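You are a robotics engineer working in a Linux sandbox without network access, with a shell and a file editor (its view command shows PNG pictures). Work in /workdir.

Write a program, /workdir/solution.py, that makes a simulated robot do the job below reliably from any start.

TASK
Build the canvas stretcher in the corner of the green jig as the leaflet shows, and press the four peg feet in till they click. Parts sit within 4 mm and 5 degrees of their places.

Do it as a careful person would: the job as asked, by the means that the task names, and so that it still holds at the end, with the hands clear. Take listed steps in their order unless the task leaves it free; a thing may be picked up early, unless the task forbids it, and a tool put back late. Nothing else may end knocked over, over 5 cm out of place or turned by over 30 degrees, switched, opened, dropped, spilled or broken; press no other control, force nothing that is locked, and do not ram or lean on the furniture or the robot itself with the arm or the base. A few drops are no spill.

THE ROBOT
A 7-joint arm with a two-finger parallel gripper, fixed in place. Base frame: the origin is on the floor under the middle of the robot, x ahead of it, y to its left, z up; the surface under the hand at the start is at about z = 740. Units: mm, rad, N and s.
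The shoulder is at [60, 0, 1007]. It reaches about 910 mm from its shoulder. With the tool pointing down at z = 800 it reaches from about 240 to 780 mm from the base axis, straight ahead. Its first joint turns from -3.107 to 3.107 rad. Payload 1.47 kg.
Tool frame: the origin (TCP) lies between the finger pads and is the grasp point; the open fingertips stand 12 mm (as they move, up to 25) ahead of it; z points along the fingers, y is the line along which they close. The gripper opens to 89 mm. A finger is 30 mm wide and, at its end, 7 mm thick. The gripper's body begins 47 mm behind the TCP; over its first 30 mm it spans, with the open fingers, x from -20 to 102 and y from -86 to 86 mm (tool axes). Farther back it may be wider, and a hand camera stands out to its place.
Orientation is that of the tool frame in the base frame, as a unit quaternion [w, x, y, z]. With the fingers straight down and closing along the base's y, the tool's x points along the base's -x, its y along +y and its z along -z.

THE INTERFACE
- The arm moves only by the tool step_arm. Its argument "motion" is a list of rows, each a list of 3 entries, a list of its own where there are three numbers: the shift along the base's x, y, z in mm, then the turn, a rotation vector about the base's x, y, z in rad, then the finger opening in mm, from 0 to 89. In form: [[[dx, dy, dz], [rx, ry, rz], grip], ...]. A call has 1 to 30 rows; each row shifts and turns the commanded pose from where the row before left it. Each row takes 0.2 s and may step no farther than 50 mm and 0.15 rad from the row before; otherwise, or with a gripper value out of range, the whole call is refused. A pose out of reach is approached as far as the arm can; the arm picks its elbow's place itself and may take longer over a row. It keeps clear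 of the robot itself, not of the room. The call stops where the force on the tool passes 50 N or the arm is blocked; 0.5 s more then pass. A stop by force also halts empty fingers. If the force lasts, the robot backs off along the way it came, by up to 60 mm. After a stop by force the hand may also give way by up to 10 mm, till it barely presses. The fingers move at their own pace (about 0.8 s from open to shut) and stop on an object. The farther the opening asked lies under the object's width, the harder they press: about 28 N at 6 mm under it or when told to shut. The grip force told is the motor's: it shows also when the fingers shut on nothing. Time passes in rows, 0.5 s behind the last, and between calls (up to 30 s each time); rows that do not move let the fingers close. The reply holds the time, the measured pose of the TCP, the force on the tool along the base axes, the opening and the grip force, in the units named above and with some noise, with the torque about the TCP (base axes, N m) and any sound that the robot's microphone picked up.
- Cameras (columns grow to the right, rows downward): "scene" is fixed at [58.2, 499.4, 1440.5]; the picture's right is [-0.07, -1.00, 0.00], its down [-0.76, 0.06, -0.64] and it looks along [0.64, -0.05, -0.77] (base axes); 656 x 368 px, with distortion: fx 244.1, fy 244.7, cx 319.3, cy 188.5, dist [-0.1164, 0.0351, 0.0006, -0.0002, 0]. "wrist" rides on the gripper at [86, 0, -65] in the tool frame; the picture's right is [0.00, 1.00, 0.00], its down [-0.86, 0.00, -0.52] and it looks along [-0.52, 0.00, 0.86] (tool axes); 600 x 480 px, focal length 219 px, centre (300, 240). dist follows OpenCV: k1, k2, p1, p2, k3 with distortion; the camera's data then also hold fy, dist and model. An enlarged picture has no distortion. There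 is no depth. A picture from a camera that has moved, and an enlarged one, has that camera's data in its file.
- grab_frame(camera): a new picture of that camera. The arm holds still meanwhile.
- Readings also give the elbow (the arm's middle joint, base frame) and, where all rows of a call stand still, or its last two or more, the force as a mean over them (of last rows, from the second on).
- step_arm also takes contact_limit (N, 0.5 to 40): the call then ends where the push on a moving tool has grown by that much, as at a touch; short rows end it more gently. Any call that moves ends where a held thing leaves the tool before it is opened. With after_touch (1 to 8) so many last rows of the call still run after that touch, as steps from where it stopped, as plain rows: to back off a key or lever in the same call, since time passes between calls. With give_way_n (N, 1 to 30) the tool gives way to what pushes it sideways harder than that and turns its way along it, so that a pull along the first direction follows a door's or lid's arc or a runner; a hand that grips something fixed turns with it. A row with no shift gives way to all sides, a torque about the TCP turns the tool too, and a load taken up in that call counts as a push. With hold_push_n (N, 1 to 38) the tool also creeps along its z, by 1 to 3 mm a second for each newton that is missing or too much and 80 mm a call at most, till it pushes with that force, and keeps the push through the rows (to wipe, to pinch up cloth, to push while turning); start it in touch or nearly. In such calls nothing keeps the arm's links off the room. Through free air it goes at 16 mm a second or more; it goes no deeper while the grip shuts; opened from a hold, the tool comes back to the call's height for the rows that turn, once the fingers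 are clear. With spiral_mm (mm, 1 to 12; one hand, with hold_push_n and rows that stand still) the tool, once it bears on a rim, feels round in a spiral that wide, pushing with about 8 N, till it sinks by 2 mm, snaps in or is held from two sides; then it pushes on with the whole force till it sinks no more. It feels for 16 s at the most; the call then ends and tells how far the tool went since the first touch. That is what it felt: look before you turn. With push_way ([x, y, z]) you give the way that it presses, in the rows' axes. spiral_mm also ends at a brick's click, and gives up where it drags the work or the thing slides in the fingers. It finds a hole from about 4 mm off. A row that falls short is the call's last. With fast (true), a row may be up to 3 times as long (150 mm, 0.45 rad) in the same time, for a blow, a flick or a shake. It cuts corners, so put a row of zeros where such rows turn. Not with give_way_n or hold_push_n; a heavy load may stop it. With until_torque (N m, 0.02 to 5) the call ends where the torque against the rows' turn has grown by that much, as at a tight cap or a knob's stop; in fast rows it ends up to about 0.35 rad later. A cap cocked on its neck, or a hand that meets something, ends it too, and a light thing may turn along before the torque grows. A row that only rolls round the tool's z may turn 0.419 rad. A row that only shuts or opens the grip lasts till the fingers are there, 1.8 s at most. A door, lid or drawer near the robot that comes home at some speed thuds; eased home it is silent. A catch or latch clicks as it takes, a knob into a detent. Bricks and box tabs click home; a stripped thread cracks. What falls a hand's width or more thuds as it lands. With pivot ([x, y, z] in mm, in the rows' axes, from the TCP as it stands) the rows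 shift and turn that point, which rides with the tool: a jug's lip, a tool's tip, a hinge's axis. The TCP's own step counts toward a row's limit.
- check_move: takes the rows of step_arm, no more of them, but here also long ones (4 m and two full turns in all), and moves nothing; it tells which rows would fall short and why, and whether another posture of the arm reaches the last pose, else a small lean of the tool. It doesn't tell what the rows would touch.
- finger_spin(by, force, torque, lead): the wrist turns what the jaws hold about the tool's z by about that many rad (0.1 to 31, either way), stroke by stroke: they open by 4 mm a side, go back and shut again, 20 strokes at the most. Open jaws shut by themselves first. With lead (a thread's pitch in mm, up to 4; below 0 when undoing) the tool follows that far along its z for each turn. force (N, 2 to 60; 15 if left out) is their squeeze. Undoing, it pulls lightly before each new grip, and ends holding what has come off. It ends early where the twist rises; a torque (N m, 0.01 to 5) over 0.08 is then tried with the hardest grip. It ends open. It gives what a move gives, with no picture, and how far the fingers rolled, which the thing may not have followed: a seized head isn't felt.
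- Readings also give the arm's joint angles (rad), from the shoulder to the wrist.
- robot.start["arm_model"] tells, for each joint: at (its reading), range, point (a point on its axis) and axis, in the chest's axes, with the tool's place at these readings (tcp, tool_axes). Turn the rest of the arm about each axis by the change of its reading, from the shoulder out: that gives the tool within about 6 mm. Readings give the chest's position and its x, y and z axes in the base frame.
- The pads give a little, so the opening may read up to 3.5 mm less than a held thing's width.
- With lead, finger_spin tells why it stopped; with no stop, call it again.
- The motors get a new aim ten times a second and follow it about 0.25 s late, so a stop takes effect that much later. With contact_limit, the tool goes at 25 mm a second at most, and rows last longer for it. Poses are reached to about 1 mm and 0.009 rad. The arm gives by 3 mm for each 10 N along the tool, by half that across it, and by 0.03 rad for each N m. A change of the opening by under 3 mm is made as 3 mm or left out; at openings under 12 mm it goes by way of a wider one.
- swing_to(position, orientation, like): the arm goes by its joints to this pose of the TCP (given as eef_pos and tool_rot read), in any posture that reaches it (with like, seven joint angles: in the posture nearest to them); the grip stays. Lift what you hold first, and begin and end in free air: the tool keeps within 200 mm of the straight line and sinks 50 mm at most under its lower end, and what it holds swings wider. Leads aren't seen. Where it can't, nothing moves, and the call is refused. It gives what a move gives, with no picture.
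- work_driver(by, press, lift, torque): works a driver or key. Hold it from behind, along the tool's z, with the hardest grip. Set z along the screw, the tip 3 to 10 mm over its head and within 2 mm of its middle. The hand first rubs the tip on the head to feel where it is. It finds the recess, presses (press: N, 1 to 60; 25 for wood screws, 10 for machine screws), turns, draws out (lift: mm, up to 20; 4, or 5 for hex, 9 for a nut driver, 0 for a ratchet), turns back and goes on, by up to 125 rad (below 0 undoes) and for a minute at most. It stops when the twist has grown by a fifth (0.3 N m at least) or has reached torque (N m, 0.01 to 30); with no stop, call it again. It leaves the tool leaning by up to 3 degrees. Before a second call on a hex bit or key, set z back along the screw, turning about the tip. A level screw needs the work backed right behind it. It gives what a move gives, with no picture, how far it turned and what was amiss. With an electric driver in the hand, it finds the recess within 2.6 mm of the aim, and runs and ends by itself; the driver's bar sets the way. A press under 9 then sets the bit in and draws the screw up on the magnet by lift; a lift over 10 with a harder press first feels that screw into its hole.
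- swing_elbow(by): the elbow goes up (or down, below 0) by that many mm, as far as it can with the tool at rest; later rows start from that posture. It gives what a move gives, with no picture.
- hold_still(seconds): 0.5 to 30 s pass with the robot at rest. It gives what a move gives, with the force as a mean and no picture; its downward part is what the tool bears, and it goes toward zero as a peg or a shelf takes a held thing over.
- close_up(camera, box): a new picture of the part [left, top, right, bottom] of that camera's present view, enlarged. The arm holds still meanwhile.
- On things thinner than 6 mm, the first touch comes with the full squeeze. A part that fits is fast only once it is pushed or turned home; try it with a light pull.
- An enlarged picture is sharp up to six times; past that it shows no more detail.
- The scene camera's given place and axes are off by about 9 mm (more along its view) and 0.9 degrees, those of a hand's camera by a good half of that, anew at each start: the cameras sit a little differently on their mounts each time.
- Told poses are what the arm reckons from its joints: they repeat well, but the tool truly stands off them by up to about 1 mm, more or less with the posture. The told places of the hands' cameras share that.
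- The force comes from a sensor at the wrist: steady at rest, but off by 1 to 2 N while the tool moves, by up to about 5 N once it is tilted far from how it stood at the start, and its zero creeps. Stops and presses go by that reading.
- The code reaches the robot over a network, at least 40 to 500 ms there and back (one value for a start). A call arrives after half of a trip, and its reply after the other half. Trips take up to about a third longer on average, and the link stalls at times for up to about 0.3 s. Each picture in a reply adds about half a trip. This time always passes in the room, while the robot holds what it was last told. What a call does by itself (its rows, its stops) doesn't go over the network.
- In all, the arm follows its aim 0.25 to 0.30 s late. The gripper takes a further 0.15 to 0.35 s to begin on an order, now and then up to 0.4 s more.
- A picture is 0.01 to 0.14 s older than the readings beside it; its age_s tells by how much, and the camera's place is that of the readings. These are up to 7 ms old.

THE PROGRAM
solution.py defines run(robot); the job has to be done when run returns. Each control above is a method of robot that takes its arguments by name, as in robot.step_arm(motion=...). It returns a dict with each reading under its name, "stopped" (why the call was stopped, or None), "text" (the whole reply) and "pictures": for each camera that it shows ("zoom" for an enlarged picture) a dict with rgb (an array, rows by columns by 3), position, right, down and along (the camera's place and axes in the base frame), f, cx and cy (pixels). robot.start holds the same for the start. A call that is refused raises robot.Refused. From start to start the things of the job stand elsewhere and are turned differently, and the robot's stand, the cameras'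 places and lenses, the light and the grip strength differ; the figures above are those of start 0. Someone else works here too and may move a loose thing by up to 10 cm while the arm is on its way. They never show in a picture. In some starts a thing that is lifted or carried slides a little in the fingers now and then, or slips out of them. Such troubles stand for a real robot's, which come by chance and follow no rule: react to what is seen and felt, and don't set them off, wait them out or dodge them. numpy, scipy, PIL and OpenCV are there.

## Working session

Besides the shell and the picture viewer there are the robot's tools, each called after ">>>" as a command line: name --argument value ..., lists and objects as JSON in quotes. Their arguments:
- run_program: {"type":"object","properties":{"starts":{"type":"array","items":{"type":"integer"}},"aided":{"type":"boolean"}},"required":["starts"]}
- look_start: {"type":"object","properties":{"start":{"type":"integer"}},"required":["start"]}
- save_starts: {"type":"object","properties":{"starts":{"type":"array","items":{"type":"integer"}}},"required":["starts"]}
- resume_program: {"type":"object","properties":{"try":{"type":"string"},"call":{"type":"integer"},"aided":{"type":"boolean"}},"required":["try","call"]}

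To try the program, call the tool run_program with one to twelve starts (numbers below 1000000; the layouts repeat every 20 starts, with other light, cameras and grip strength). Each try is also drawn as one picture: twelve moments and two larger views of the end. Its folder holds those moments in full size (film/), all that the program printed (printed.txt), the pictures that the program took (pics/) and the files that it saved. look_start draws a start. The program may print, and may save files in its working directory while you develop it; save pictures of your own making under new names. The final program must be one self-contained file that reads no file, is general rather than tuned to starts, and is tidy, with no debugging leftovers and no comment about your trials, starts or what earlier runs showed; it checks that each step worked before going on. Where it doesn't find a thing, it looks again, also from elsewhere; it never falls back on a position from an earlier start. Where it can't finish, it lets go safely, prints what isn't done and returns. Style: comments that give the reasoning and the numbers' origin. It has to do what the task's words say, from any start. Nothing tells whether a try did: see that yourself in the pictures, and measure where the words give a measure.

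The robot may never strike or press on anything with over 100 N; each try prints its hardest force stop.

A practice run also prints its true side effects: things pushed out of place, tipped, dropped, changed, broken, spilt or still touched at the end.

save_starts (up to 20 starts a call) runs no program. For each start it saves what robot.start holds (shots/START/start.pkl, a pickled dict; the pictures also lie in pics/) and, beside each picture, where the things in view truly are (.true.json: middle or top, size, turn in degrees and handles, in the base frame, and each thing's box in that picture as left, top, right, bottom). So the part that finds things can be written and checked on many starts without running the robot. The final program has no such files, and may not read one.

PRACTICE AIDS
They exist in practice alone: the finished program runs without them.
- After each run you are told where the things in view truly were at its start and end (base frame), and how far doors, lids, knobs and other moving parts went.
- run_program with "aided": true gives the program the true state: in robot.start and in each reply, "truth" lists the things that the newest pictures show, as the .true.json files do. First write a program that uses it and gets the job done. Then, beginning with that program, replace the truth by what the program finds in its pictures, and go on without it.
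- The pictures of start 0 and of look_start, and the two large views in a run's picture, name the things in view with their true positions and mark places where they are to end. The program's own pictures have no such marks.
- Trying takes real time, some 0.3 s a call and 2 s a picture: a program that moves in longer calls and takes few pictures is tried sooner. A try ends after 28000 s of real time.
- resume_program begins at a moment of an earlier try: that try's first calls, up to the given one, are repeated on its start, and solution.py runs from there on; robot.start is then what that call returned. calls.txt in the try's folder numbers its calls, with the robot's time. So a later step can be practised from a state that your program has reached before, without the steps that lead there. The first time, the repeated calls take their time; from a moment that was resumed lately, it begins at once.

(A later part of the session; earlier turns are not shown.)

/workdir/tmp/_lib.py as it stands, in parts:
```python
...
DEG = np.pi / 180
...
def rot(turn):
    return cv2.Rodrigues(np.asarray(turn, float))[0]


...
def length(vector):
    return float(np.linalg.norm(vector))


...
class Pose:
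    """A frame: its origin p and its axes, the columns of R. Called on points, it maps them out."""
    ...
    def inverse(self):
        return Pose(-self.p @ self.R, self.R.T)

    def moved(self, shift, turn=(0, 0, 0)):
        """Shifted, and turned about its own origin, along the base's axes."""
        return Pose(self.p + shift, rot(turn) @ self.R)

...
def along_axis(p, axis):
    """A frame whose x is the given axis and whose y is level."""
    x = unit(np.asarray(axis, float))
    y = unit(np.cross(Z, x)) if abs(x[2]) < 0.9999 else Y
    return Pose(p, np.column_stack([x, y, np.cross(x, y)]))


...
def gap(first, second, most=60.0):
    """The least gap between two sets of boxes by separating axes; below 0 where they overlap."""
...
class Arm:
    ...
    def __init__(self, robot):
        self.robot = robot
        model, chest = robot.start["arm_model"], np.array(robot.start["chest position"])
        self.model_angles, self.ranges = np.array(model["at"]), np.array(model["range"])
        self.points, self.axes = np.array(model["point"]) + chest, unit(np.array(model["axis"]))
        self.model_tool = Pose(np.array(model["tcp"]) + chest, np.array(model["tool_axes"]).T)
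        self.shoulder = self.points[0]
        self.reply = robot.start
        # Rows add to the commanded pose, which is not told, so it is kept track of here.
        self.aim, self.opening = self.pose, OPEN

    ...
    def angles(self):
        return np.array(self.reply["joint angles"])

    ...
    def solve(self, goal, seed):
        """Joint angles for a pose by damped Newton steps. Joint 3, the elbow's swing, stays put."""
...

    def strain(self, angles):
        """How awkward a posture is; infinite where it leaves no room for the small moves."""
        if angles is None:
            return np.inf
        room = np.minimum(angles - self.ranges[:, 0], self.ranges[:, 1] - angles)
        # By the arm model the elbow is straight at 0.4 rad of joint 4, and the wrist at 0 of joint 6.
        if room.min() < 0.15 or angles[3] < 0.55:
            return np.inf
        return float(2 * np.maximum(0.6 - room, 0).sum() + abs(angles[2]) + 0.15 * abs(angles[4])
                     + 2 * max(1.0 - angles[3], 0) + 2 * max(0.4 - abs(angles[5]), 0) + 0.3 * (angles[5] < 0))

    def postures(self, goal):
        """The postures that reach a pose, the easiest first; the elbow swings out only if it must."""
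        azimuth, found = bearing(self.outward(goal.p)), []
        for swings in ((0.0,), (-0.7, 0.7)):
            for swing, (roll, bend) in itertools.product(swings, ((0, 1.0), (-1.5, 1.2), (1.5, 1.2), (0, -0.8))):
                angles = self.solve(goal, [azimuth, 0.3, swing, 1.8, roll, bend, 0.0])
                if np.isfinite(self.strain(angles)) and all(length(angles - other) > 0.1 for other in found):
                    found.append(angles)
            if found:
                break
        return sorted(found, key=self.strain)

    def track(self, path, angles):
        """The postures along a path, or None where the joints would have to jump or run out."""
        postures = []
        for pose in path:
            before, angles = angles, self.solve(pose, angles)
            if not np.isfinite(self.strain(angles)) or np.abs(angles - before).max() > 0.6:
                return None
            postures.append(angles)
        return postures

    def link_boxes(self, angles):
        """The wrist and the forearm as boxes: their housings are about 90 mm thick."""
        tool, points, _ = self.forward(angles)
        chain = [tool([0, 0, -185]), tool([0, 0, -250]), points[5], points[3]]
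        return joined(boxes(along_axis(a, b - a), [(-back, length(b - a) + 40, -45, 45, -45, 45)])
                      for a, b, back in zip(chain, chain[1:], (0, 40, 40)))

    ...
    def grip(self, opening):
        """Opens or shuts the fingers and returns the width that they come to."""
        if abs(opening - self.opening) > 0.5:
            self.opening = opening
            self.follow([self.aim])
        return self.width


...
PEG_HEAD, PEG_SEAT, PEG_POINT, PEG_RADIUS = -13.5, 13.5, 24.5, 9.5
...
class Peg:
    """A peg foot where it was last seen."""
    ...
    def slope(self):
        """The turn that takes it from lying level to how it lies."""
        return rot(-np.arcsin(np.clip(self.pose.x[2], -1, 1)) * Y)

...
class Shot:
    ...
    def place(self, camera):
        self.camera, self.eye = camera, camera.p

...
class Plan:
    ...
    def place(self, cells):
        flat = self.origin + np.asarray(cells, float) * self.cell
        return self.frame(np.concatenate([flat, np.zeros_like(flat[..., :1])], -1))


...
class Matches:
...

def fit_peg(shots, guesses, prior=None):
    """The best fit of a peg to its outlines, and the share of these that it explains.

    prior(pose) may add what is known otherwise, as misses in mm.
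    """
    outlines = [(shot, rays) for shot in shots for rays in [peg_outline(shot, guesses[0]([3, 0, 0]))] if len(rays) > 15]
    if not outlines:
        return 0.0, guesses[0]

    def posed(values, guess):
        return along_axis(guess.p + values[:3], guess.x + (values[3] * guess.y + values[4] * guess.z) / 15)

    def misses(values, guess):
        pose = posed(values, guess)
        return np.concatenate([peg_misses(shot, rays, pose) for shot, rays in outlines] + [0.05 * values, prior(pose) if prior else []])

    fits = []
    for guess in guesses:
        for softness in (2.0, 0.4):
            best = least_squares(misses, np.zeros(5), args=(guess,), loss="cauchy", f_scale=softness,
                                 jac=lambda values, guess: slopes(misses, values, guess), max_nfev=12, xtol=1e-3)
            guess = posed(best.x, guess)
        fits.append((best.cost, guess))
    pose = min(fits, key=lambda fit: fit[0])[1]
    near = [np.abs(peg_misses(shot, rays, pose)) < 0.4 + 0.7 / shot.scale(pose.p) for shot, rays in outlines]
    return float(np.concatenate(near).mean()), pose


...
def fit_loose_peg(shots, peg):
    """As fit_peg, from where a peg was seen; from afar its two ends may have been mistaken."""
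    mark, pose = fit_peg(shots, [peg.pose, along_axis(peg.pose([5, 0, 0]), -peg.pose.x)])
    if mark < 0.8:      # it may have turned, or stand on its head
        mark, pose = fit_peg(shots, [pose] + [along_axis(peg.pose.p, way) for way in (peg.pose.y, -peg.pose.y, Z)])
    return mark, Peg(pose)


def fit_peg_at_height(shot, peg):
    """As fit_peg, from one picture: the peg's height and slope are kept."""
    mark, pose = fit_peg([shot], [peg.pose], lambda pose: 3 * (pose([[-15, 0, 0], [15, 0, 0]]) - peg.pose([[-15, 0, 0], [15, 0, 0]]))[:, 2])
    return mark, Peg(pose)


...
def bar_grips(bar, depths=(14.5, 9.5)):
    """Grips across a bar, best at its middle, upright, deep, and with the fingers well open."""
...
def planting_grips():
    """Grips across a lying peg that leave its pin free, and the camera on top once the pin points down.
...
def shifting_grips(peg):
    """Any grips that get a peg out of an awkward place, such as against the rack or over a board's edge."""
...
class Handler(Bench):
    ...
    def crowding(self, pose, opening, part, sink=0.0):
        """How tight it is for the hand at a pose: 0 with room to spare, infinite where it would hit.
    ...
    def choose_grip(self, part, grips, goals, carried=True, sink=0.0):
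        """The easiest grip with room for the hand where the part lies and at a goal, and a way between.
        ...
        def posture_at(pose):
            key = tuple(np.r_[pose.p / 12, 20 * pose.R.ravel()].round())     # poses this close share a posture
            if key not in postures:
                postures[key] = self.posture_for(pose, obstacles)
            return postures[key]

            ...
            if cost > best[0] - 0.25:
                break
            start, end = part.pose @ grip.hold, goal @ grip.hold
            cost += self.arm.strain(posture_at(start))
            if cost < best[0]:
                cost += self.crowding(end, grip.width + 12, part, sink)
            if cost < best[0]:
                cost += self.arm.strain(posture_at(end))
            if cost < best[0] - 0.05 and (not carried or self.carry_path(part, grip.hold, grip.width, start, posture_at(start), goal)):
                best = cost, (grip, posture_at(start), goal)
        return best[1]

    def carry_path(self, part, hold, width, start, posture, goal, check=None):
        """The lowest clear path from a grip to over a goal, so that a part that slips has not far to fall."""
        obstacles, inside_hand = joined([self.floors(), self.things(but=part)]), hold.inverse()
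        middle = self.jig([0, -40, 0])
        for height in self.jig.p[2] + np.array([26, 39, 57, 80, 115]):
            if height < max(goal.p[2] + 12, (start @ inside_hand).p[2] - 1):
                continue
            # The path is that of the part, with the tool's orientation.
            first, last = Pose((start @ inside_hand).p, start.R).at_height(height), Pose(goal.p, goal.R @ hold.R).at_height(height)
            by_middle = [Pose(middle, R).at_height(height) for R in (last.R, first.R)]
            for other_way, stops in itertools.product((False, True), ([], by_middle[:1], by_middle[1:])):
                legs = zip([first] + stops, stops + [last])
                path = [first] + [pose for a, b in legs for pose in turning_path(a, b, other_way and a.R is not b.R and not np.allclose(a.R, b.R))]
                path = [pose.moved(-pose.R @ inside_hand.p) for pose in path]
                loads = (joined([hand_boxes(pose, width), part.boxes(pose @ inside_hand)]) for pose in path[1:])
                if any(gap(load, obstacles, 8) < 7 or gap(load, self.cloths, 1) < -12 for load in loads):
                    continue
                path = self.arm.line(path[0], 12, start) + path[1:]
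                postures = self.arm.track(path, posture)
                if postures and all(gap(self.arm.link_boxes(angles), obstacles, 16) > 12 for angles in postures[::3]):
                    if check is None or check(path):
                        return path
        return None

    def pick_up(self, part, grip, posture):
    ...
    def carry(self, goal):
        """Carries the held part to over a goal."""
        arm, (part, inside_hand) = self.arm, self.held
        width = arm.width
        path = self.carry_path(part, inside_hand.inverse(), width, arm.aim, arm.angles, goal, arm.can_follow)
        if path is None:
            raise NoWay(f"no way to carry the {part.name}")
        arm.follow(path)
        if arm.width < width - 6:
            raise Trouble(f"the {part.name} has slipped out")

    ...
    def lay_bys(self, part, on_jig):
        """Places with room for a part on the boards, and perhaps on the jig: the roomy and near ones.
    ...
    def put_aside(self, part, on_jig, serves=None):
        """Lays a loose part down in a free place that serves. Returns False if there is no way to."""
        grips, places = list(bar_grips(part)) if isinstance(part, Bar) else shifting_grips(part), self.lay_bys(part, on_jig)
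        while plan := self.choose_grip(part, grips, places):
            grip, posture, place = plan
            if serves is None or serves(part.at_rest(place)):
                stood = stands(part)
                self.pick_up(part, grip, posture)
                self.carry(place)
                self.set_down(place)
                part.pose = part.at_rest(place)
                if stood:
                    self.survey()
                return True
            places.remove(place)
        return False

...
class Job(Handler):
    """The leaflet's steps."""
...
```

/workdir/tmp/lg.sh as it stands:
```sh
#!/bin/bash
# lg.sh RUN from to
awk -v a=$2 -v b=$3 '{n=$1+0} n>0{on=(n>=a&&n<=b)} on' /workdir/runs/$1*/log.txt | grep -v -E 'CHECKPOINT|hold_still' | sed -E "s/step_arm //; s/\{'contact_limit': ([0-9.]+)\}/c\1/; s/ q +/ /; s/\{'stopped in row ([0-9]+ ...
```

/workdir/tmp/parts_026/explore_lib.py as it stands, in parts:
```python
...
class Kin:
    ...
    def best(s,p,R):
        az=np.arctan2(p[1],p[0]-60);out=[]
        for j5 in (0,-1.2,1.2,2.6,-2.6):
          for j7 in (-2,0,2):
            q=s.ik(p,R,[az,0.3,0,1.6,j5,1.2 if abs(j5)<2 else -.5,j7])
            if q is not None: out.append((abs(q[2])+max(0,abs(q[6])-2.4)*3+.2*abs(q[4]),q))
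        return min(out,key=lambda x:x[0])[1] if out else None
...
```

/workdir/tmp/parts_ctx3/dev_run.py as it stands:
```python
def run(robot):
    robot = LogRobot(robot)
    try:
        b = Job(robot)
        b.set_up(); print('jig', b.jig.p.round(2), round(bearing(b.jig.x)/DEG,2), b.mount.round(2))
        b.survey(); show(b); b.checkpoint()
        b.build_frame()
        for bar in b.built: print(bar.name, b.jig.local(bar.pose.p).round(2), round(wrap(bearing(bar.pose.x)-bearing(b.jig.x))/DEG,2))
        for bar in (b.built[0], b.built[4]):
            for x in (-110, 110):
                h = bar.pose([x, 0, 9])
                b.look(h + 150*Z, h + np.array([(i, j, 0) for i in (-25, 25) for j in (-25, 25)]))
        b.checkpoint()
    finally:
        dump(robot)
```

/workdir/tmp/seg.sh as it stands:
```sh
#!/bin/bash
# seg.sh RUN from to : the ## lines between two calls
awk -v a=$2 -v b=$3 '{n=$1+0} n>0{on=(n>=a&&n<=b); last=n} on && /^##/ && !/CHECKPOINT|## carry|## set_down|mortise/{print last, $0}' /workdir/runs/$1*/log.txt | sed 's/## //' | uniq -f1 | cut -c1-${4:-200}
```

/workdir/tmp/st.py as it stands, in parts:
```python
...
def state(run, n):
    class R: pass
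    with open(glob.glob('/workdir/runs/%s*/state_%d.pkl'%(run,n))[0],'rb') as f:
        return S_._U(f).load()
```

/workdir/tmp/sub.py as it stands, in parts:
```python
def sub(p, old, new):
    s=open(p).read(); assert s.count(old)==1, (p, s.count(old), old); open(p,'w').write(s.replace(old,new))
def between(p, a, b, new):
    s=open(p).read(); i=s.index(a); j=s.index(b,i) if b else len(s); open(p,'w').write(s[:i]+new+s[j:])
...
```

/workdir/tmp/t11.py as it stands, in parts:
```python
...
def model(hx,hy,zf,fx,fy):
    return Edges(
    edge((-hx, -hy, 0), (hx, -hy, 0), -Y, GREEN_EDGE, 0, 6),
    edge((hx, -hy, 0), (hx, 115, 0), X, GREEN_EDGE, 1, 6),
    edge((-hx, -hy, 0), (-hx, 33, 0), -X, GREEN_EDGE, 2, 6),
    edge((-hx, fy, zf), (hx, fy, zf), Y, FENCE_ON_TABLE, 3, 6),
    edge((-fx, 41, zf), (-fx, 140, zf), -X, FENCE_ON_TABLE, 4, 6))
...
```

```bash
cd /workdir && cat tmp/sub.py | head -30; cat build.sh; cat parts/dev_run.py; tmp/seg.sh 026_start28 0 999 170 | grep -n -i -B6 -A6 "no way\|stretch\|short" | head -90
```

```text
def sub(p, old, new):
    s=open(p).read(); assert s.count(old)==1, (p, s.count(old), old); open(p,'w').write(s.replace(old,new))
def between(p, a, b, new):
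    s=open(p).read(); i=s.index(a); j=s.index(b,i) if b else len(s); open(p,'w').write(s[:i]+new+s[j:])
G,A,T,V,W,P,F,B,H,J=['/workdir/parts/'+n+'.py' for n in '1_geom 2_arm 3_things 4_vision 4_wood 4_x_pegs 4_y_fixtures 5_bench 6_hand 7_job'.split()]
#!/bin/bash
cd /workdir; cat parts/[1-9]_*.py "$@" > solution.py; python3 -c "import ast;ast.parse(open('solution.py').read())"
python3 lint.py
def run(robot):
    robot = LogRobot(robot)
    try:
        _run(robot)
    finally:
        dump(robot); print('calls', robot.n)
1-36 set_up [420.4 364.  760.2] -45.00 mount [-0.9 -2.7 -7.7 -0.6  0.5  0.1] 
2:50 survey peg f[396.9, 157.7, -10.5]/-148 peg f[311.3, 170.3, -10.9]/-103 peg f[322.9, -171.1, -10.1]/57 peg f[387.9, -12.7, -6.2]/14 short[290.2, -3.2, -4.6]/90 short[22
3-52 check_frame   jig [420.3 363.9] -45.01 
4-53 bring first long bar
5-57 inspect long [-209.1, 31.2, -5.1]/-101 
6-57 pick_up long [-209.1, 31.2, -5.1]/-101 w34/58 cost 0.0 hold [ 0.  0. 20.] lean 0
7-67 measure_held_bar [ 0.3  0.  20.2] [-1.  0.  0.]
8-68 measure_held_bar [ 0.6  0.  20. ] [-1.     0.    -0.002] 
9-76 check_frame 5.0,5.0,-22.5,-23.1  jig [420.3 363.7] -45.01 
10-77 slide first long bar
11-96 check_frame *-0.7,-0.7,-0.8,-0.6  jig [420.5 363.9] -45.04 
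12-96 slide bias -0.67 0.17 
13:97 bring left short bar
14:102 inspect short[223.8, 4.2, -5.4]/90 
15:102 pick_up short[223.8, 4.2, -5.4]/90 w34/58 cost 0.0 hold [ 0.  0. 20.] lean 0
16-111 measure_held_bar [ 0.5  0.  19.2] [ 1. -0.  0.]
17-112 measure_held_bar [ 0.3  0.  19.1] [ 1.    -0.     0.003] 
18-120 check_frame *-0.6,-0.6,-0.7,-0.4 | 3.7,4.8,-43.8,-43.8  jig [420.4 364.2] -45.01 
19:121 slide left short bar
20-135 check_frame *-0.6,-0.6,-0.7,-0.4 | 1.3,2.3,-43.8,-43.8  jig [420.3 364.1] -45.05 
21-135 slide bias 0.42 -0.07 
22:136 slide left short bar
23-153 check_frame *0.2,0.2,-0.5,-0.4 | -0.4,-1.7,-0.3,-0.3  jig [420.4 364.2] -44.99 
24-153 slide bias 0.50 0.02 
25:154 slide left short bar
26-168 check_frame *0.5,0.5,-0.5,-0.4 | *-0.2,-0.1,-0.1,-0.1  jig [420.4 364.2] -45.02 
27-168 slide bias 0.40 -0.20 
28:169 bring right short bar
29:175 inspect short[290.2, -2.6, -5.0]/90 
30:175 pick_up short[290.2, -2.6, -5.0]/90 w34/58 cost 0.0 hold [ 0.  0. 20.] lean 0
31-184 measure_held_bar [ 0.1  0.  19.4] [ 1. -0.  0.]
32-185 measure_held_bar [-0.4  0.  19.2] [ 1.    -0.    -0.003] 
33-193 check_frame *0.5,0.5,-0.5,-0.3 | *-0.2,-0.0,-0.2,-0.2 | 1.0,1.2,-43.1,-43.1  jig [420.3 364.1] -45.02 
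34:194 slide right short bar
35-208 check_frame *0.5,0.5,-0.5,-0.4 | *-0.2,-0.1,-0.1,-0.1 | 1.3,1.3,-43.1,-43.1  jig [420.5 364.2] -45.02 
36-208 slide bias 0.51 -0.12 
37:209 slide right short bar
38-226 check_frame *0.5,0.5,-0.3,-0.3 | *-0.2,-0.3,-0.2,-0.2 | *0.0,0.3,-0.4,-0.4  jig [419.9 363.9] -44.98 
39-226 slide bias 0.45 -0.47 
40-227 bring cross brace
41-233 inspect cross[-289.9, -19.1, -5.0]/90 
42-233 pick_up cross[-289.9, -19.1, -5.0]/90 w24/48 cost 0.0 hold [ 0.  0. 20.] lean 0
43-243 measure_held_bar [-0.7  0.  19.9] [ 1. -0.  0.]
--
90-511 check_frame *-0.0,-0.0,-1.1,-0.5 | *0.1,0.6,-0.2,-0.3 | *0.6,1.1,0.4,0.4 | *0.2,1.0,0.5,0.5 | *1.4,1.4,0.2,0.5  jig [420.6 364. ] -45.02 
91-511 press True 
92-512 plant near right peg
93-518 inspect peg f[396.1, 158.0, -10.6]/-148 
94-518 put_aside peg foot
95-518 pick_up peg f[396.1, 158.0, -10.6]/-148 w19/41 cost 1.6 hold [17.  0. 19.] lean 15
96:523 TROUBLE in pick_up row 2 (row 2: the arm is stretched; short by 4.0 mm and 0.105 rad)
97-541 survey peg f[396.9, 158.2, -10.3]/-148 
98-543 check_frame *0.1,0.1,-1.1,-0.4 | *0.1,0.5,-0.3,-0.3 | *0.5,1.2,0.4,0.4 | *0.1,1.0,0.5,0.5 | *1.4,1.4,0.2,0.5  jig [420.7 364.2] -45.00 
99-544 plant near right peg
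100-550 inspect peg f[396.2, 157.8, -11.1]/-148 
101-550 put_aside peg foot
102-550 pick_up peg f[396.2, 157.8, -11.1]/-148 w19/41 cost 1.6 hold [17. -0. 19.] lean 15
103-568 plant near right peg
104-574 inspect peg f[39.6, 31.6, 9.6]/91 
105-574 pick_up peg f[39.6, 31.6, 9.6]/91 w19/27 cost 0.9 hold [-8.  0. 21.] lean 28
106:583 TROUBLE in carry no way to carry the peg foot
107-603 survey peg f[40.1, 31.2, 8.7]/92 
108-605 check_frame *0.1,0.1,-1.1,-0.4 | *0.1,0.6,-0.3,-0.3 | *0.5,1.2,0.4,0.4 | *0.1,1.0,0.5,0.5 | *1.5,1.5,0.2,0.5  jig [420.6 363.9] -45.02 
109-606 plant near right peg
110-612 inspect peg f[39.8, 31.6, 9.5]/92 
111-612 pick_up peg f[39.8, 31.6, 9.5]/92 w19/27 cost 0.7 hold [-6.  0. 21.] lean 23
112-625 _aim_peg in hand [ 3.6  0.9 19.8] [-0.92  0.01  0.39] hole off [-0.2  0.8  0. ] 
```

```bash
cd /workdir && cat tmp/st.py; cat parts/dev_log.py | head -120; ls runs/026_start28 | head -50; cat py
```

```text
from off import *
import solution as S_, io
def state(run, n):
    class R: pass
    with open(glob.glob('/workdir/runs/%s*/state_%d.pkl'%(run,n))[0],'rb') as f:
        return S_._U(f).load()


# ---- development only
import os, pickle, time as _time
_LOG = [None]
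class LogRobot:
    def __init__(s, robot):
        _LOG[0] = s
        s._r = robot; s.start = robot.start; s.Refused = robot.Refused; s.n = 0; s.shots = []; s.f = open('log.txt', 'w')
    def note(s, *a):
        print(*a, file=s.f, flush=True)
    def __getattr__(s, name):
        fn = getattr(s._r, name)
        def call(**k):
            try:
                r = fn(**k)
            except s.Refused as e:
                s.note('REFUSED', name, e); raise
            s.n += 1
            if name == 'step_arm':
                m = k['motion']; d = np.sum([x[0] for x in m], 0); w = np.sum([x[1] for x in m], 0)
                arg = 'n%d d%s w%.2f g%.0f %s' % (len(m), np.round(d, 1), np.linalg.norm(w), m[-1][2], {a: b for a, b in k.items() if a != 'motion'} or '')
            else:
                arg = '' if name in ('check_move', 'swing_to') else k
            if name == 'check_move':
                if 'would fall short' in r: s.note(s.n, name, r['text'][:160])
            elif name in ('grab_frame', 'close_up'):
                s.note(s.n, name, arg)
            else:
                extra = {a: b for a, b in r.items() if a not in ('text', 'time', 'eef_pos', 'tool_rot', 'wrist_force', 'wrist_torque', 'width', 'grip_force', 'joint angles', 'elbow', 'chest position', 'chest axes', 'pictures', 'mean force', 'truth', 'stopped', 'stops so far') and not a.startswith('joints allow')}
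                s.note(s.n, '%.0fs' % r['time'], name, arg, '->', r['eef_pos'], 'F', r['wrist_force'], 'w', r['width'], 'q', np.round(r['joint angles'], 1) if name == 'swing_to' else '', extra or '', ('TOUCH' if 'as was asked' in r['stopped'] else r['stopped'][:70]) if r['stopped'] else '')
            return r
        return call
_shot0 = Bench._shot
def _shot(self, picture):
    s = _shot0(self, picture)
    self.robot.shots.append(dict(n=self.robot.n, pic={k: v for k, v in picture.items() if k != 'rgb'}, hand=s.hand, mount=self.mount.copy(), tool=(self.arm.pose.p, self.arm.pose.R), width=self.arm.width,
                                 jig=None if self.jig is None else (self.jig.p, self.jig.R), png=cv2.imencode('.png', picture['rgb'])[1].tobytes()))
    return s
Bench._shot = _shot
def dump(robot):
    pickle.dump(robot.shots, open('shots.pkl', 'wb'))
import io as _io
class _P(pickle.Pickler):
    def persistent_id(s, o):
        if isinstance(o, BarKind): return ('kind', o.name)
        if isinstance(o, type) and globals().get(o.__name__) is o and o is not Rotation and o is not partial: return ('class', o.__name__)
        if isinstance(o, Edges):
            for k in (LONG, SHORT, BRACE):
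                for a in ('flat', 'on_edge'):
                    if getattr(k, a) is o: return ('edges', k.name, a)
class _U(pickle.Unpickler):
    def persistent_load(s, t):
        K = {k.name: k for k in (LONG, SHORT, BRACE)}
        return K[t[1]] if t[0] == 'kind' else globals()[t[1]] if t[0] == 'class' else getattr(K[t[1]], t[2])
def checkpoint(self, what=''):
    self.robot.hold_still(seconds=0.5)
    st = {k: v for k, v in self.__dict__.items() if k not in ('robot', 'arm')}
    st['_aim'], st['_opening'], st['_n'] = self.arm.aim, self.arm.opening, self.robot.n
    st['_model'] = {k: self.robot.start[k] for k in ('arm_model', 'chest position')}
    with open('state_%d.pkl' % self.robot.n, 'wb') as f: _P(f).dump(st)
    self.robot.note('## CHECKPOINT', self.robot.n, what)
def restore(robot, blob):
    import base64
    st = _U(_io.BytesIO(base64.b64decode(blob))).load()
    robot.start = {**st.pop('_model'), **robot.start}
    b = Job(robot); b.arm.aim, b.arm.opening, robot.n = st.pop('_aim'), st.pop('_opening'), st.pop('_n')
    b.__dict__.update(st)
    return b
def _where(b, p):
    return '%s%s/%d%s' % (p.name[:5], b.jig.local(p.pose.p).round(1).tolist(), round(wrap(bearing(p.pose.x) - bearing(b.jig.x)) / DEG), ' STANDS' if stands(p) else '')
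def _hook(cls, name, after=None, before=None):
    f = getattr(cls, name)
    def g(self, *a, **k):
        if before: self.robot.note('##', name, before(self, *a, **k))
        t = _time.process_time()
        try: r = f(self, *a, **k)
        except Trouble as e:
            if not getattr(e, 'noted', 0): e.noted = 1; self.robot.note('## TROUBLE in', name, e)
            raise
        if after: self.robot.note('##', name, after(self, r, *a, **k), '(%.0fs)' % (_time.process_time() - t) if _time.process_time() - t > 8 else '')
        return r
    setattr(cls, name, g)
def _misses(b):
    out = []
    for m in b.members:
        if m.bar:
            ends = np.outer((-1, 1), X) * (m.kind.hole or m.kind.half)
            e = ((m.bar.pose(ends) - b.place_of(m)(ends)) @ b.jig.R)[:, :2]
            out.append('%s%s' % ('*' if m.home else '', ','.join('%.1f' % v for v in e.T.ravel())))
    return ' | '.join(out) + '  jig %s %.2f' % (b.jig.p[:2].round(1), bearing(b.jig.x) / DEG)
_hook(Job, 'set_up', lambda b, r: '%s %.2f mount %s' % (b.jig.p.round(1), bearing(b.jig.x) / DEG, b.mount.round(1)))
_hook(Job, 'survey', lambda b, r: ' '.join(_where(b, p) for p in b.loose))
_hook(Job, 'inspect', lambda b, r, p: _where(b, p))
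_hook(Job, 'check_frame', lambda b, r: _misses(b))
_hook(Job, 'pick_up', before=lambda b, p, g, q: '%s w%d/%d cost %.1f hold %s lean %.0f' % (_where(b, p), g.width, g.opening, g.cost, g.hold.p.round(), np.degrees(np.arccos(min(1, -(p.pose @ g.hold).z[2])))))
_hook(Job, 'measure_held_bar', lambda b, r: '%s %s' % (b.held[1].p.round(1), b.held[1].x.round(3)), lambda b: '%s %s' % (b.held[1].p.round(1), b.held[1].x.round(3)))
_hook(Job, 'slide', lambda b, r, m: 'bias %.2f %.2f' % (m.bias.p[1], bearing(m.bias.x) / DEG), lambda b, m: m.name)
_hook(Job, '_aim_peg', lambda b, r, h: 'in hand %s %s hole off %s' % (b.held[1].p.round(1), b.held[1].x.round(2), ((r @ b.held[1])([PEG_POINT, 0, 0]) - h).round(1)))
for _n in ('put_aside', 'carry', 'set_down', 'press', 'plant', 'bring'): _hook(Job, _n, before=lambda b, *a, **k: getattr(a[0], 'name', ''))
_hook(Job, '_feel_in', lambda b, r, a: '%s %s n%d pads %.1f' % (r, (b.arm.pose.p - a.p).round(1), b.robot.n, corners(boxes(b.arm.pose, fingertip_spans(b.arm.width)))[:, 2].min() - b.jig.p[2] - THICK))
_hook(Job, 'press', lambda b, r, f: '%s' % f.home)
_me = mortise_evidence
def mortise_evidence(shot, bar, others):
    r = _me(shot, bar, others); _LOG[0].note('## mortise %.2f' % r); return r
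_next = Job.next_step
def _next_step(self):
    checkpoint(self)
    return _next(self)
Job.next_step = _next_step
_run = run
calls.txt
film
film.png
log.txt
pics
printed.txt
shots.pkl
solution.py
state_121.pkl
state_136.pkl
state_154.pkl
state_169.pkl
state_194.pkl
state_209.pkl
state_227.pkl
state_253.pkl
state_268.pkl
state_286.pkl
state_312.pkl
state_332.pkl
state_372.pkl
state_399.pkl
state_417.pkl
state_444.pkl
state_464.pkl
state_492.pkl
state_512.pkl
state_53.pkl
state_544.pkl
state_568.pkl
state_606.pkl
state_631.pkl
state_648.pkl
state_77.pkl
state_97.pkl
#!/bin/bash
cd /workdir; PYTHONPATH=/workdir:$PYTHONPATH exec python3 "$@"
```

```bash
cd /workdir && tmp/lg.sh 026_start28 574 590 260; tmp/lg.sh 026_start28 518 526 260
```

```text
574 close_up 'box': [330, 35, 491, 164]}
## inspect peg f[39.6, 31.6, 9.6]/91 
## pick_up peg f[39.6, 31.6, 9.6]/91 w19/27 cost 0.9 hold [-8. 0. 21.] lean 28
575 n1 d[0. 0. 0.] g27 -> [363.6, 342.4, 869.5] F [0.1, -0.4, -0.1] w 26.2 
576 swing_to -> [464.9, 352.1, 850.5] F [-0.7, -1.2, 0.6] w 26.2 [ 0.8 0.2 -0. 2.4 0.3 0.1 2.8] 
577 n1 d[ 0.1 0.1 -14.6] g27 -> [465.0, 352.7, 835.6] F [-0.7, -1.1, 0.6] w 26.2 
578 close_up 'box': [249, 184, 349, 264]}
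579 n4 d[ 1.7 2.6 -13.1] w0.01 g27 -> [466.3, 355.0, 822.6] F [-0.5, -1.7, 0.5] w 26.2 
580 n4 d[ 0.4 -0.1 -3. ] g27 -> [467.0, 354.7, 819.6] F [-0.9, -1.5, 0.4] w 26.2 
581 n10 d[ 0. 0. -28.] g27 c4.0 -> [467.5, 354.8, 791.2] F [-0.7, -1.2, 0.3] w 26.2 
582 n12 d[ 0. 0. -7.1] g27 c2.5 -> [467.1, 354.6, 789.3] F [-0.7, -1.4, 0.3] w 26.2 r7 TOUCH
583 n1 d[0. 0. 0.] g0 -> [467.2, 354.7, 789.5] F [-0.8, -1.1, 0.6] w 18.9 
## carry 
## TROUBLE in carry no way to carry the peg foot
584 n1 d[0. 0. 0.] g0 -> [467.2, 354.7, 789.5] F [-0.7, -1.1, 0.7] w 18.9 
## carry 
## TROUBLE in carry no way to carry the peg foot
## carry 
## TROUBLE in carry no way to carry the peg foot
## carry 
## TROUBLE in carry no way to carry the peg foot
## carry 
## TROUBLE in carry no way to carry the peg foot
## carry 
## TROUBLE in carry no way to carry the peg foot
## carry 
## TROUBLE in carry no way to carry the peg foot
## carry 
## TROUBLE in carry no way to carry the peg foot
## carry 
## TROUBLE in carry no way to carry the peg foot
## carry 
## TROUBLE in carry no way to carry the peg foot
## carry 
## TROUBLE in carry no way to carry the peg foot
## carry 
## TROUBLE in carry no way to carry the peg foot
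## carry 
## TROUBLE in carry no way to carry the peg foot
## carry 
## TROUBLE in carry no way to carry the peg foot
## carry 
## TROUBLE in carry no way to carry the peg foot
## carry 
## TROUBLE in carry no way to carry the peg foot
## carry 
## TROUBLE in carry no way to carry the peg foot
## carry 
## TROUBLE in carry no way to carry the peg foot
## carry 
## TROUBLE in carry no way to carry the peg foot
## carry 
## TROUBLE in carry no way to carry the peg foot
## carry 
## TROUBLE in carry no way to carry the peg foot
## carry 
## TROUBLE in carry no way to carry the peg foot
## carry 
## TROUBLE in carry no way to carry the peg foot
## carry 
## TROUBLE in carry no way to carry the peg foot
## carry 
## TROUBLE in carry no way to carry the peg foot
585 n17 d[ 0. 0. -49.1] g0 c3.0 -> [467.0, 354.4, 789.5] F [-1.1, -1.6, 1.2] w 18.9 r2 TOUCH
586 n1 d[0. 0. 0.] g33 -> [467.2, 354.5, 789.5] F [-0.8, -1.2, 0.3] w 32.3 
587 n3 d[ 0. 0. 45.] g33 -> [467.0, 354.3, 834.4] F [-0.9, -1.2, 0.5] w 32.3 
588 n3 d[ 0. 0. 45.] g33 -> [467.2, 354.6, 879.5] F [-0.5, -1.4, 0.6] w 32.3 
589 n1 d[0. 0. 0.] g89 -> [467.2, 354.8, 879.4] F [-0.5, -1.1, 0.5] w 89.0 
590 swing_to -> [625.9, 265.0, 979.5] F [1.9, -0.3, -0.1] w 89.0 [ 0.7 0.7 -0. 1.1 -0.5 1.5 1.9] 
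518 close_up 'box': [133, 112, 265, 218]}
## inspect peg f[396.1, 158.0, -10.6]/-148 
## put_aside peg foot
## pick_up peg f[396.1, 158.0, -10.6]/-148 w19/41 cost 1.6 hold [17. 0. 19.] lean 15
519 n1 d[0. 0. 0.] g41 -> [725.2, 140.9, 837.3] F [0.5, -0.6, 0.2] w 40.6 
521 n3 d[ 71.5 58. -21.7] w0.09 g41 -> [797.2, 198.3, 815.9] F [0.0, -0.3, -0.4] w 40.6 
522 close_up 'box': [249, 216, 349, 296]}
523 n5 d[ 2.8 -1. -10.2] w0.22 g41 -> [795.9, 197.5, 811.7] F [0.1, -0.8, -0.3] w 40.6 {'out of reach, approached as far as the arm can': 'row 2 (row 2: the arm is stretched; short by 4.0 mm and 0.105 rad)'} 
## TROUBLE in pick_up row 2 (row 2: the arm is stretched; short by 4.0 mm and 0.105 rad)
524 n1 d[0. 0. 0.] g41 -> [796.0, 197.6, 812.2] F [0.3, -0.6, -0.2] w 40.6 
525 n3 d[ 0. 0. 45.] g41 -> [794.3, 197.0, 842.2] F [0.5, -0.5, 0.0] w 40.6 {'out of reach, approached as far as the arm can': 'row 3 (row 3: the arm is stretched; short by 15.0 mm and 0.0 rad)'} 
526 n1 d[0. 0. 0.] g41 -> [794.3, 197.0, 842.3] F [0.7, -0.6, 0.1] w 40.6 
```

```bash
cd /workdir && cat off.py | head -60; sed -n 583,584p runs/026_start28/calls.txt | cut -c1-400; ls tmp/*.py | wc -l; grep -l "state(" tmp/*.py | tail -5
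```

```text
import pickle, glob, json, sys, os
import numpy as np, cv2
src=''.join(open(f).read() for f in sorted(glob.glob('/workdir/parts/[1-9]_*.py')))
open('/workdir/tmp/_lib.py','w').write(src)
sys.path.insert(0,'/workdir/tmp')
from _lib import *
def load_run(d, final_mount=True):
    raw=pickle.load(open(d+'/shots.pkl','rb')); out=[]
    for r in raw:
        pic=dict(r['pic']); pic['rgb']=cv2.imdecode(np.frombuffer(r['png'],np.uint8),1)
        s=Shot(pic, (raw[-1]['mount'] if final_mount else r['mount'])*([1,1,1,100,100,100] if int(d.split('/')[-1][:3])<=10 else 1), r['hand']); s.n=r['n']; s.tool=Pose(*r['tool']); s.width=r['width']; s.jig=None if r['jig'] is None else Pose(*r['jig']); out.append(s)
    return out
def survey(i):
    return load_run(glob.glob('/workdir/runs/0[01][09]_start%d'%i)[0])
def truth(i):
    T=[]
    for f in glob.glob('/workdir/shots/%d/pics/*.true.json'%(i%20)):
        for t in json.load(open(f))['things']:
            if not any(t['name']==u['name'] and t['centre']==u['centre'] for u in T): T.append(t)
    return T
def u8(a): return np.clip(a,0,255).astype(np.uint8)
def save(name, rgb): cv2.imwrite('/workdir/tmp/'+name, u8(rgb)[...,::-1])
def grid(ims, cols, name='a.png', sc=1.0):
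    ims=[cv2.resize(u8(i),None,fx=sc,fy=sc,interpolation=cv2.INTER_AREA) if sc!=1 else u8(i) for i in ims]
    h=max(i.shape[0] for i in ims)+2;w=max(i.shape[1] for i in ims)+2
    M=np.zeros(((len(ims)+cols-1)//cols*h,cols*w,3),np.uint8)
    for k,i in enumerate(ims): M[k//cols*h:k//cols*h+i.shape[0],k%cols*w:k%cols*w+i.shape[1]]=i if i.ndim==3 else i[...,None]
    save(name,M)
def draw_pts(im, px, col=(255,0,255), r=1):
    for p in px:
        if np.abs(p).max()<5000: cv2.circle(im,(int(round(p[0]*8)),int(round(p[1]*8))),int(r*8),col,-1,cv2.LINE_AA,3)
def draw_boxes(im, shot, bx, col=(255,0,255)):
    for b in bx:
        px=shot.project(corners(b[None]))
        for i in range(8):
            for k in (1,2,4):
                if not i&k: cv2.line(im,tuple(int(v*8) for v in px[i].clip(-3000,3000)),tuple(int(v*8) for v in px[i|k].clip(-3000,3000)),col,1,cv2.LINE_AA,3)
def label(im,t): cv2.putText(im,str(t),(4,14),0,.5,(255,0,255),1); return im
def parts_of(i):
    S=survey(i); k=[j for j,s in enumerate(S) if s.jig is not None][0]
    g=colour_gains(S[k-1:k+4],S[-1].jig)
    for s in S: s.rgb=(s.rgb*g).astype(np.float32)
    return S[k-1:k+4], S[k+4:k+8], S[k+8:], S[-1].jig
def show_fit(s, bar, others=None, k=3, reach=1.2, maxw=620, maxh=480):
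    others=joined([]) if others is None else others
    m=Matches(s,bar.edges,bar.pose,reach,joined([bar.boxes()[:1],others]))
    px=s.project(corners(bar.boxes())); lo=np.floor(px.min(0)-8).clip(0,[590,470]).astype(int); hi=np.ceil(px.max(0)+8).clip(10,[600,480]).astype(int)
    k=min(maxw/(hi-lo)[0],maxh/(hi-lo)[1])
    im=cv2.resize(u8(s.rgb)[lo[1]:hi[1],lo[0]:hi[0]],None,fx=k,fy=k,interpolation=cv2.INTER_CUBIC)
    good=(np.abs(m.misses(bar.pose))<0.8+0.9/m.scale)&(m.contrast>0.045)
    f=lambda p:(p-lo+.5)*k-.5
    draw_pts(im,f(s.project(bar.pose(m.edges.points))),(0,0,255),1); draw_pts(im,f(m.pixels[good]),(0,255,0),1); draw_pts(im,f(m.pixels[~good]),(255,0,0),1)
    return im
def run_of(d):
    dd=glob.glob('/workdir/runs/%s*'%d)[0]; S=load_run(dd)
    if S[0].jig is None:
        g=colour_gains(S[2:6],S[12].jig)
    else: g=np.ones(3)
    for s in S: s.rgb=(s.rgb*g).astype(np.float32)
    return {s.n:s for s in S}
583 986.3 s step_arm
584 988.0 s step_arm
26
tmp/st.py
```

```bash
cd /workdir && cat >> tmp/st.py <<'E'
def offline(run, n, angles=None):
    """A Job from a checkpoint, with a dummy robot (planning only)."""
    st = state(run, n)
    class R: Refused = Exception
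    r = R(); aim = st.pop('_aim'); q = Rotation.from_matrix(aim.R).as_quat()
    r.start = {**st.pop('_model'), 'eef_pos': aim.p, 'tool_rot': [q[3], *q[:3]], 'width': st.pop('_opening'), 'joint angles': angles if angles is not None else [0]*7}
    b = S_.Job(r); b.__dict__.update(st); return b
E
cat > tmp/t28.py <<'E'
from st import *
S=S_
b=offline('026_start28',568)
print(b.arm.ranges.round(2))
peg=b.loose[0]; foot=b.feet[3]
peg.pose=S.along_axis(b.jig([39.6,31.6,9.6]), b.jig.R@S.rot(91*DEG*Z)@X)
pin_down = [b.jig.R @ rot(angle * DEG * Z) @ rot(np.pi / 2 * Y) for angle in range(0, 360, 30)]
goals = [S.Pose(foot.hole + (PEG_POINT + 1) * Z, R) for R in pin_down]
for lean in (22,26,31):
  for g in S.planting_grips():
    pose=peg.pose@g.hold
    if abs(np.degrees(np.arccos(-pose.z[2]))-lean)<1 and g.opening==27:
        for q in b.arm.postures(pose):
            print(lean, q.round(2), b.arm.strain(q), b.crowding(pose,g.opening,peg))
            for dz in (10,20,30,45,60):
                print('   ',dz, np.round(b.arm.solve(pose.moved(dz*Z),q),2))
plan=b.choose_grip(peg,S.planting_grips(),goals,sink=9.)
print(plan)
E
./py tmp/t28.py
```

```text
[[-3.05  3.05]
 [-2.02  2.06]
 [-3.05  3.05]
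 [-0.05  3.16]
 [-3.05  3.05]
 [-1.66  3.11]
 [-3.05  3.05]]
22 [0.74 0.36 0.   2.31 0.26 0.09 2.82] 1.3912622033385422 0.9537908767132338
    10 [0.73 0.34 0.   2.31 0.22 0.12 2.86]
    20 [0.73 0.31 0.   2.31 0.19 0.14 2.88]
    30 [0.73 0.28 0.   2.31 0.17 0.17 2.9 ]
    45 [0.72 0.25 0.   2.31 0.14 0.21 2.93]
    60 [0.72 0.21 0.   2.3  0.13 0.25 2.94]
26 [ 0.81  0.37  0.    2.32  0.71 -0.    2.44] 1.200978794330825 0.9404527114986069
    10 [0.79 0.34 0.   2.34 0.57 0.01 2.56]
    20 [0.77 0.31 0.   2.35 0.47 0.03 2.65]
    30 [0.76 0.28 0.   2.36 0.38 0.05 2.72]
    45 [0.74 0.24 0.   2.36 0.28 0.09 2.81]
    60 [0.73 0.2  0.   2.36 0.23 0.13 2.85]
31 [ 0.88  0.4   0.    2.2   1.59 -0.04  1.62] 1.263476974089567 0.9288883918459424
    10 [ 0.87  0.37  0.    2.23  1.48 -0.04  1.72]
    20 [ 0.87  0.34  0.    2.27  1.32 -0.04  1.88]
    30 [ 0.86  0.3   0.    2.31  1.16 -0.03  2.03]
    45 [ 0.83  0.25  0.    2.36  0.88 -0.02  2.29]
    60 [0.8  0.2  0.   2.39 0.64 0.   2.5 ]
31 [ 0.6   0.49  0.    1.94 -2.64 -0.21 -0.66] 1.4478491495296066 0.9288883918459424
    10 [ 0.61  0.47  0.    1.93 -2.68 -0.23 -0.62]
    20 [ 0.62  0.45  0.    1.92 -2.76 -0.26 -0.53]
    30 [ 0.63  0.44  0.    1.9  -2.81 -0.28 -0.47]
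    45 [ 0.64  0.41  0.    1.89 -2.87 -0.32 -0.4 ]
    60 [ 0.65  0.39  0.    1.87 -2.91 -0.35 -0.35]
(<solution.Grip object at 0x7ff78238a900>, array([ 0.80885024,  0.37079347,  0.        ,  2.31766743,  0.710197  ,
       -0.00277538,  2.43691178]), <solution.Pose object at 0x7ff78238b1c0>)
```

```bash
cd /workdir && cat > tmp/e1.py <<'E'
import sys; sys.path.insert(0,'/workdir/tmp')
from sub import *
between(A, '    def strain(self, angles):', '    def postures(', '''    def spare(self, angles):
        """How far each joint is from its stops. By the arm model the elbow is straight at 0.4 rad of joint 4."""
        if angles is None:
            return np.full(7, -1.0)
        return np.minimum(angles - np.maximum(self.ranges[:, 0], [-9, -9, -9, 0.4, -9, -9, -9]), self.ranges[:, 1] - angles)

    def strain(self, angles):
        """How awkward a posture is; infinite where it leaves no room for the small moves."""
        spare = self.spare(angles)
        if spare.min() < 0.15:
            return np.inf
        # The wrist is straight at 0 of joint 6, where the joints beside it have to whirl.
        return float(2 * np.maximum(0.6 - spare, 0).sum() + abs(angles[2]) + 0.15 * abs(angles[4])
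                     + 2 * max(0.4 - abs(angles[5]), 0) + 0.3 * (angles[5] < 0))

''')
sub(A, '''    def track(self, path, angles):
        """The postures along a path, or None where the joints would have to jump or run out."""''', '''    def track(self, path, angles, least):
        """The postures along a path, or None where a joint would have to jump or come nearer than that to a stop."""''')
sub(A, "if not np.isfinite(self.strain(angles)) or np.abs(angles - before).max() > 0.6:", "if self.spare(angles).min() < least or np.abs(angles - before).max() > 0.6:")
sub(H, '''    def carry_path(self, part, hold, width, start, posture, goal, check=None):
        """The lowest clear path from a grip to over a goal, so that a part that slips has not far to fall."""''', '''    def carry_paths(self, part, hold, width, start, posture, goal, margin=1.0):
        """Clear paths from a grip to over a goal, the lowest first, so that a part that slips has not far to fall."""''')
sub(H, "gap(load, obstacles, 8) < 7 or", "gap(load, obstacles, 8) < 7 * margin or")
sub(H, '''                postures = self.arm.track(path, posture)
                if postures and all(gap(self.arm.link_boxes(angles), obstacles, 16) > 12 for angles in postures[::3]):
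                    if check is None or check(path):
                        return path
        return None
''', '''                postures = self.arm.track(path, posture, 0.2 * margin - 0.05)
                if postures and all(gap(self.arm.link_boxes(angles), obstacles, 16) > 12 * margin for angles in postures[::3]):
                    yield path
''')
sub(H, "(not carried or self.carry_path(part, grip.hold, grip.width, start, posture_at(start), goal)):", "(not carried or any(self.carry_paths(part, grip.hold, grip.width, start, posture_at(start), goal))):")
sub(H, '''        path = self.carry_path(part, inside_hand.inverse(), width, arm.aim, arm.angles, goal, arm.can_follow)
''', '''        # The grip is never quite as planned, so a path that was just clear may need some of its margins.
        paths = (path for margin in (1.0, 0.4)
                 for path in self.carry_paths(part, inside_hand.inverse(), width, arm.aim, arm.angles, goal, margin))
        path = next(filter(arm.can_follow, paths), None)
''')
sub(H, '''        grips, places = list(bar_grips(part)) if isinstance(part, Bar) else shifting_grips(part), self.lay_bys(part, on_jig)
''', '''        grips = list(bar_grips(part)) if isinstance(part, Bar) else shifting_grips(part)
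        # Where it lies now does not serve, and a place much like it would be a near thing at best.
        places = [place for place in self.lay_bys(part, on_jig)
                  if serves is None or length(place.p - part.pose.p) > 40 or place.x @ part.pose.x < 0.8]
''')
between(P, 'def fit_peg(shots, guesses, prior=None):', '    outlines = [', '''def fit_peg(shots, guesses, free=np.ones(5)):
    """The best fit of a peg to its outlines, and the share of these that it explains.

    free tells what may change: its place along x, y and z, its heading and its slope.
    """
''')
sub(P, '''    def posed(values, guess):
        return''', '''    def posed(values, guess):
        values = values * free
        return''')
sub(P, "[0.05 * values, prior(pose) if prior else []])", "[0.05 * values])")
between(P, "    mark, pose = fit_peg([shot], [peg.pose], lambda pose", "    return mark, Peg(pose)\n\n\ndef fit_held_peg", "    mark, pose = fit_peg([shot], [peg.pose], free=np.array([1, 1, 0, 1, 0]))\n")
E
python3 tmp/e1.py && ./build.sh parts/dev_log.py parts/dev_run.py && ./py tmp/t28.py | tail -3; grep -n "carry_path\b\|\.track(" parts/*.py
```

```text
    60 [ 0.65  0.39  0.    1.87 -2.91 -0.35 -0.35]
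(<solution.Grip object at 0x7f844e2bae40>, array([ 0.80885024,  0.37079347,  0.        ,  2.31766743,  0.710197  ,
       -0.00277538,  2.43691178]), <solution.Pose object at 0x7f844e2b94e0>)
parts/6_hand.py:149:                postures = self.arm.track(path, posture, 0.2 * margin - 0.05)
```

```bash
cd /workdir && cat > tmp/e1.py <<'E'
import sys; sys.path.insert(0,'/workdir/tmp')
from sub import *
between(A, '    def spare(self, angles):', '    def strain(', '''    def spare(self, angles):
        """How far each joint is from its stops; below 0 where there is no posture."""
        return np.full(7, -1.0) if angles is None else np.minimum(angles - self.ranges[:, 0], self.ranges[:, 1] - angles)

''')
sub(A, '''        self.points, self.axes = np.array(model["point"])''', '''        self.ranges[3, 0] = 0.4     # by the arm model the elbow is straight there, and must not snap through
        self.points, self.axes = np.array(model["point"])''')
E
python3 tmp/e1.py && ./build.sh parts/dev_log.py parts/dev_run.py && ./py tmp/t28.py | tail -2
```

```text
(<solution.Grip object at 0x7f061816add0>, array([ 0.80885024,  0.37079347,  0.        ,  2.31766743,  0.710197  ,
       -0.00277538,  2.43691178]), <solution.Pose object at 0x7f06181694e0>)
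```

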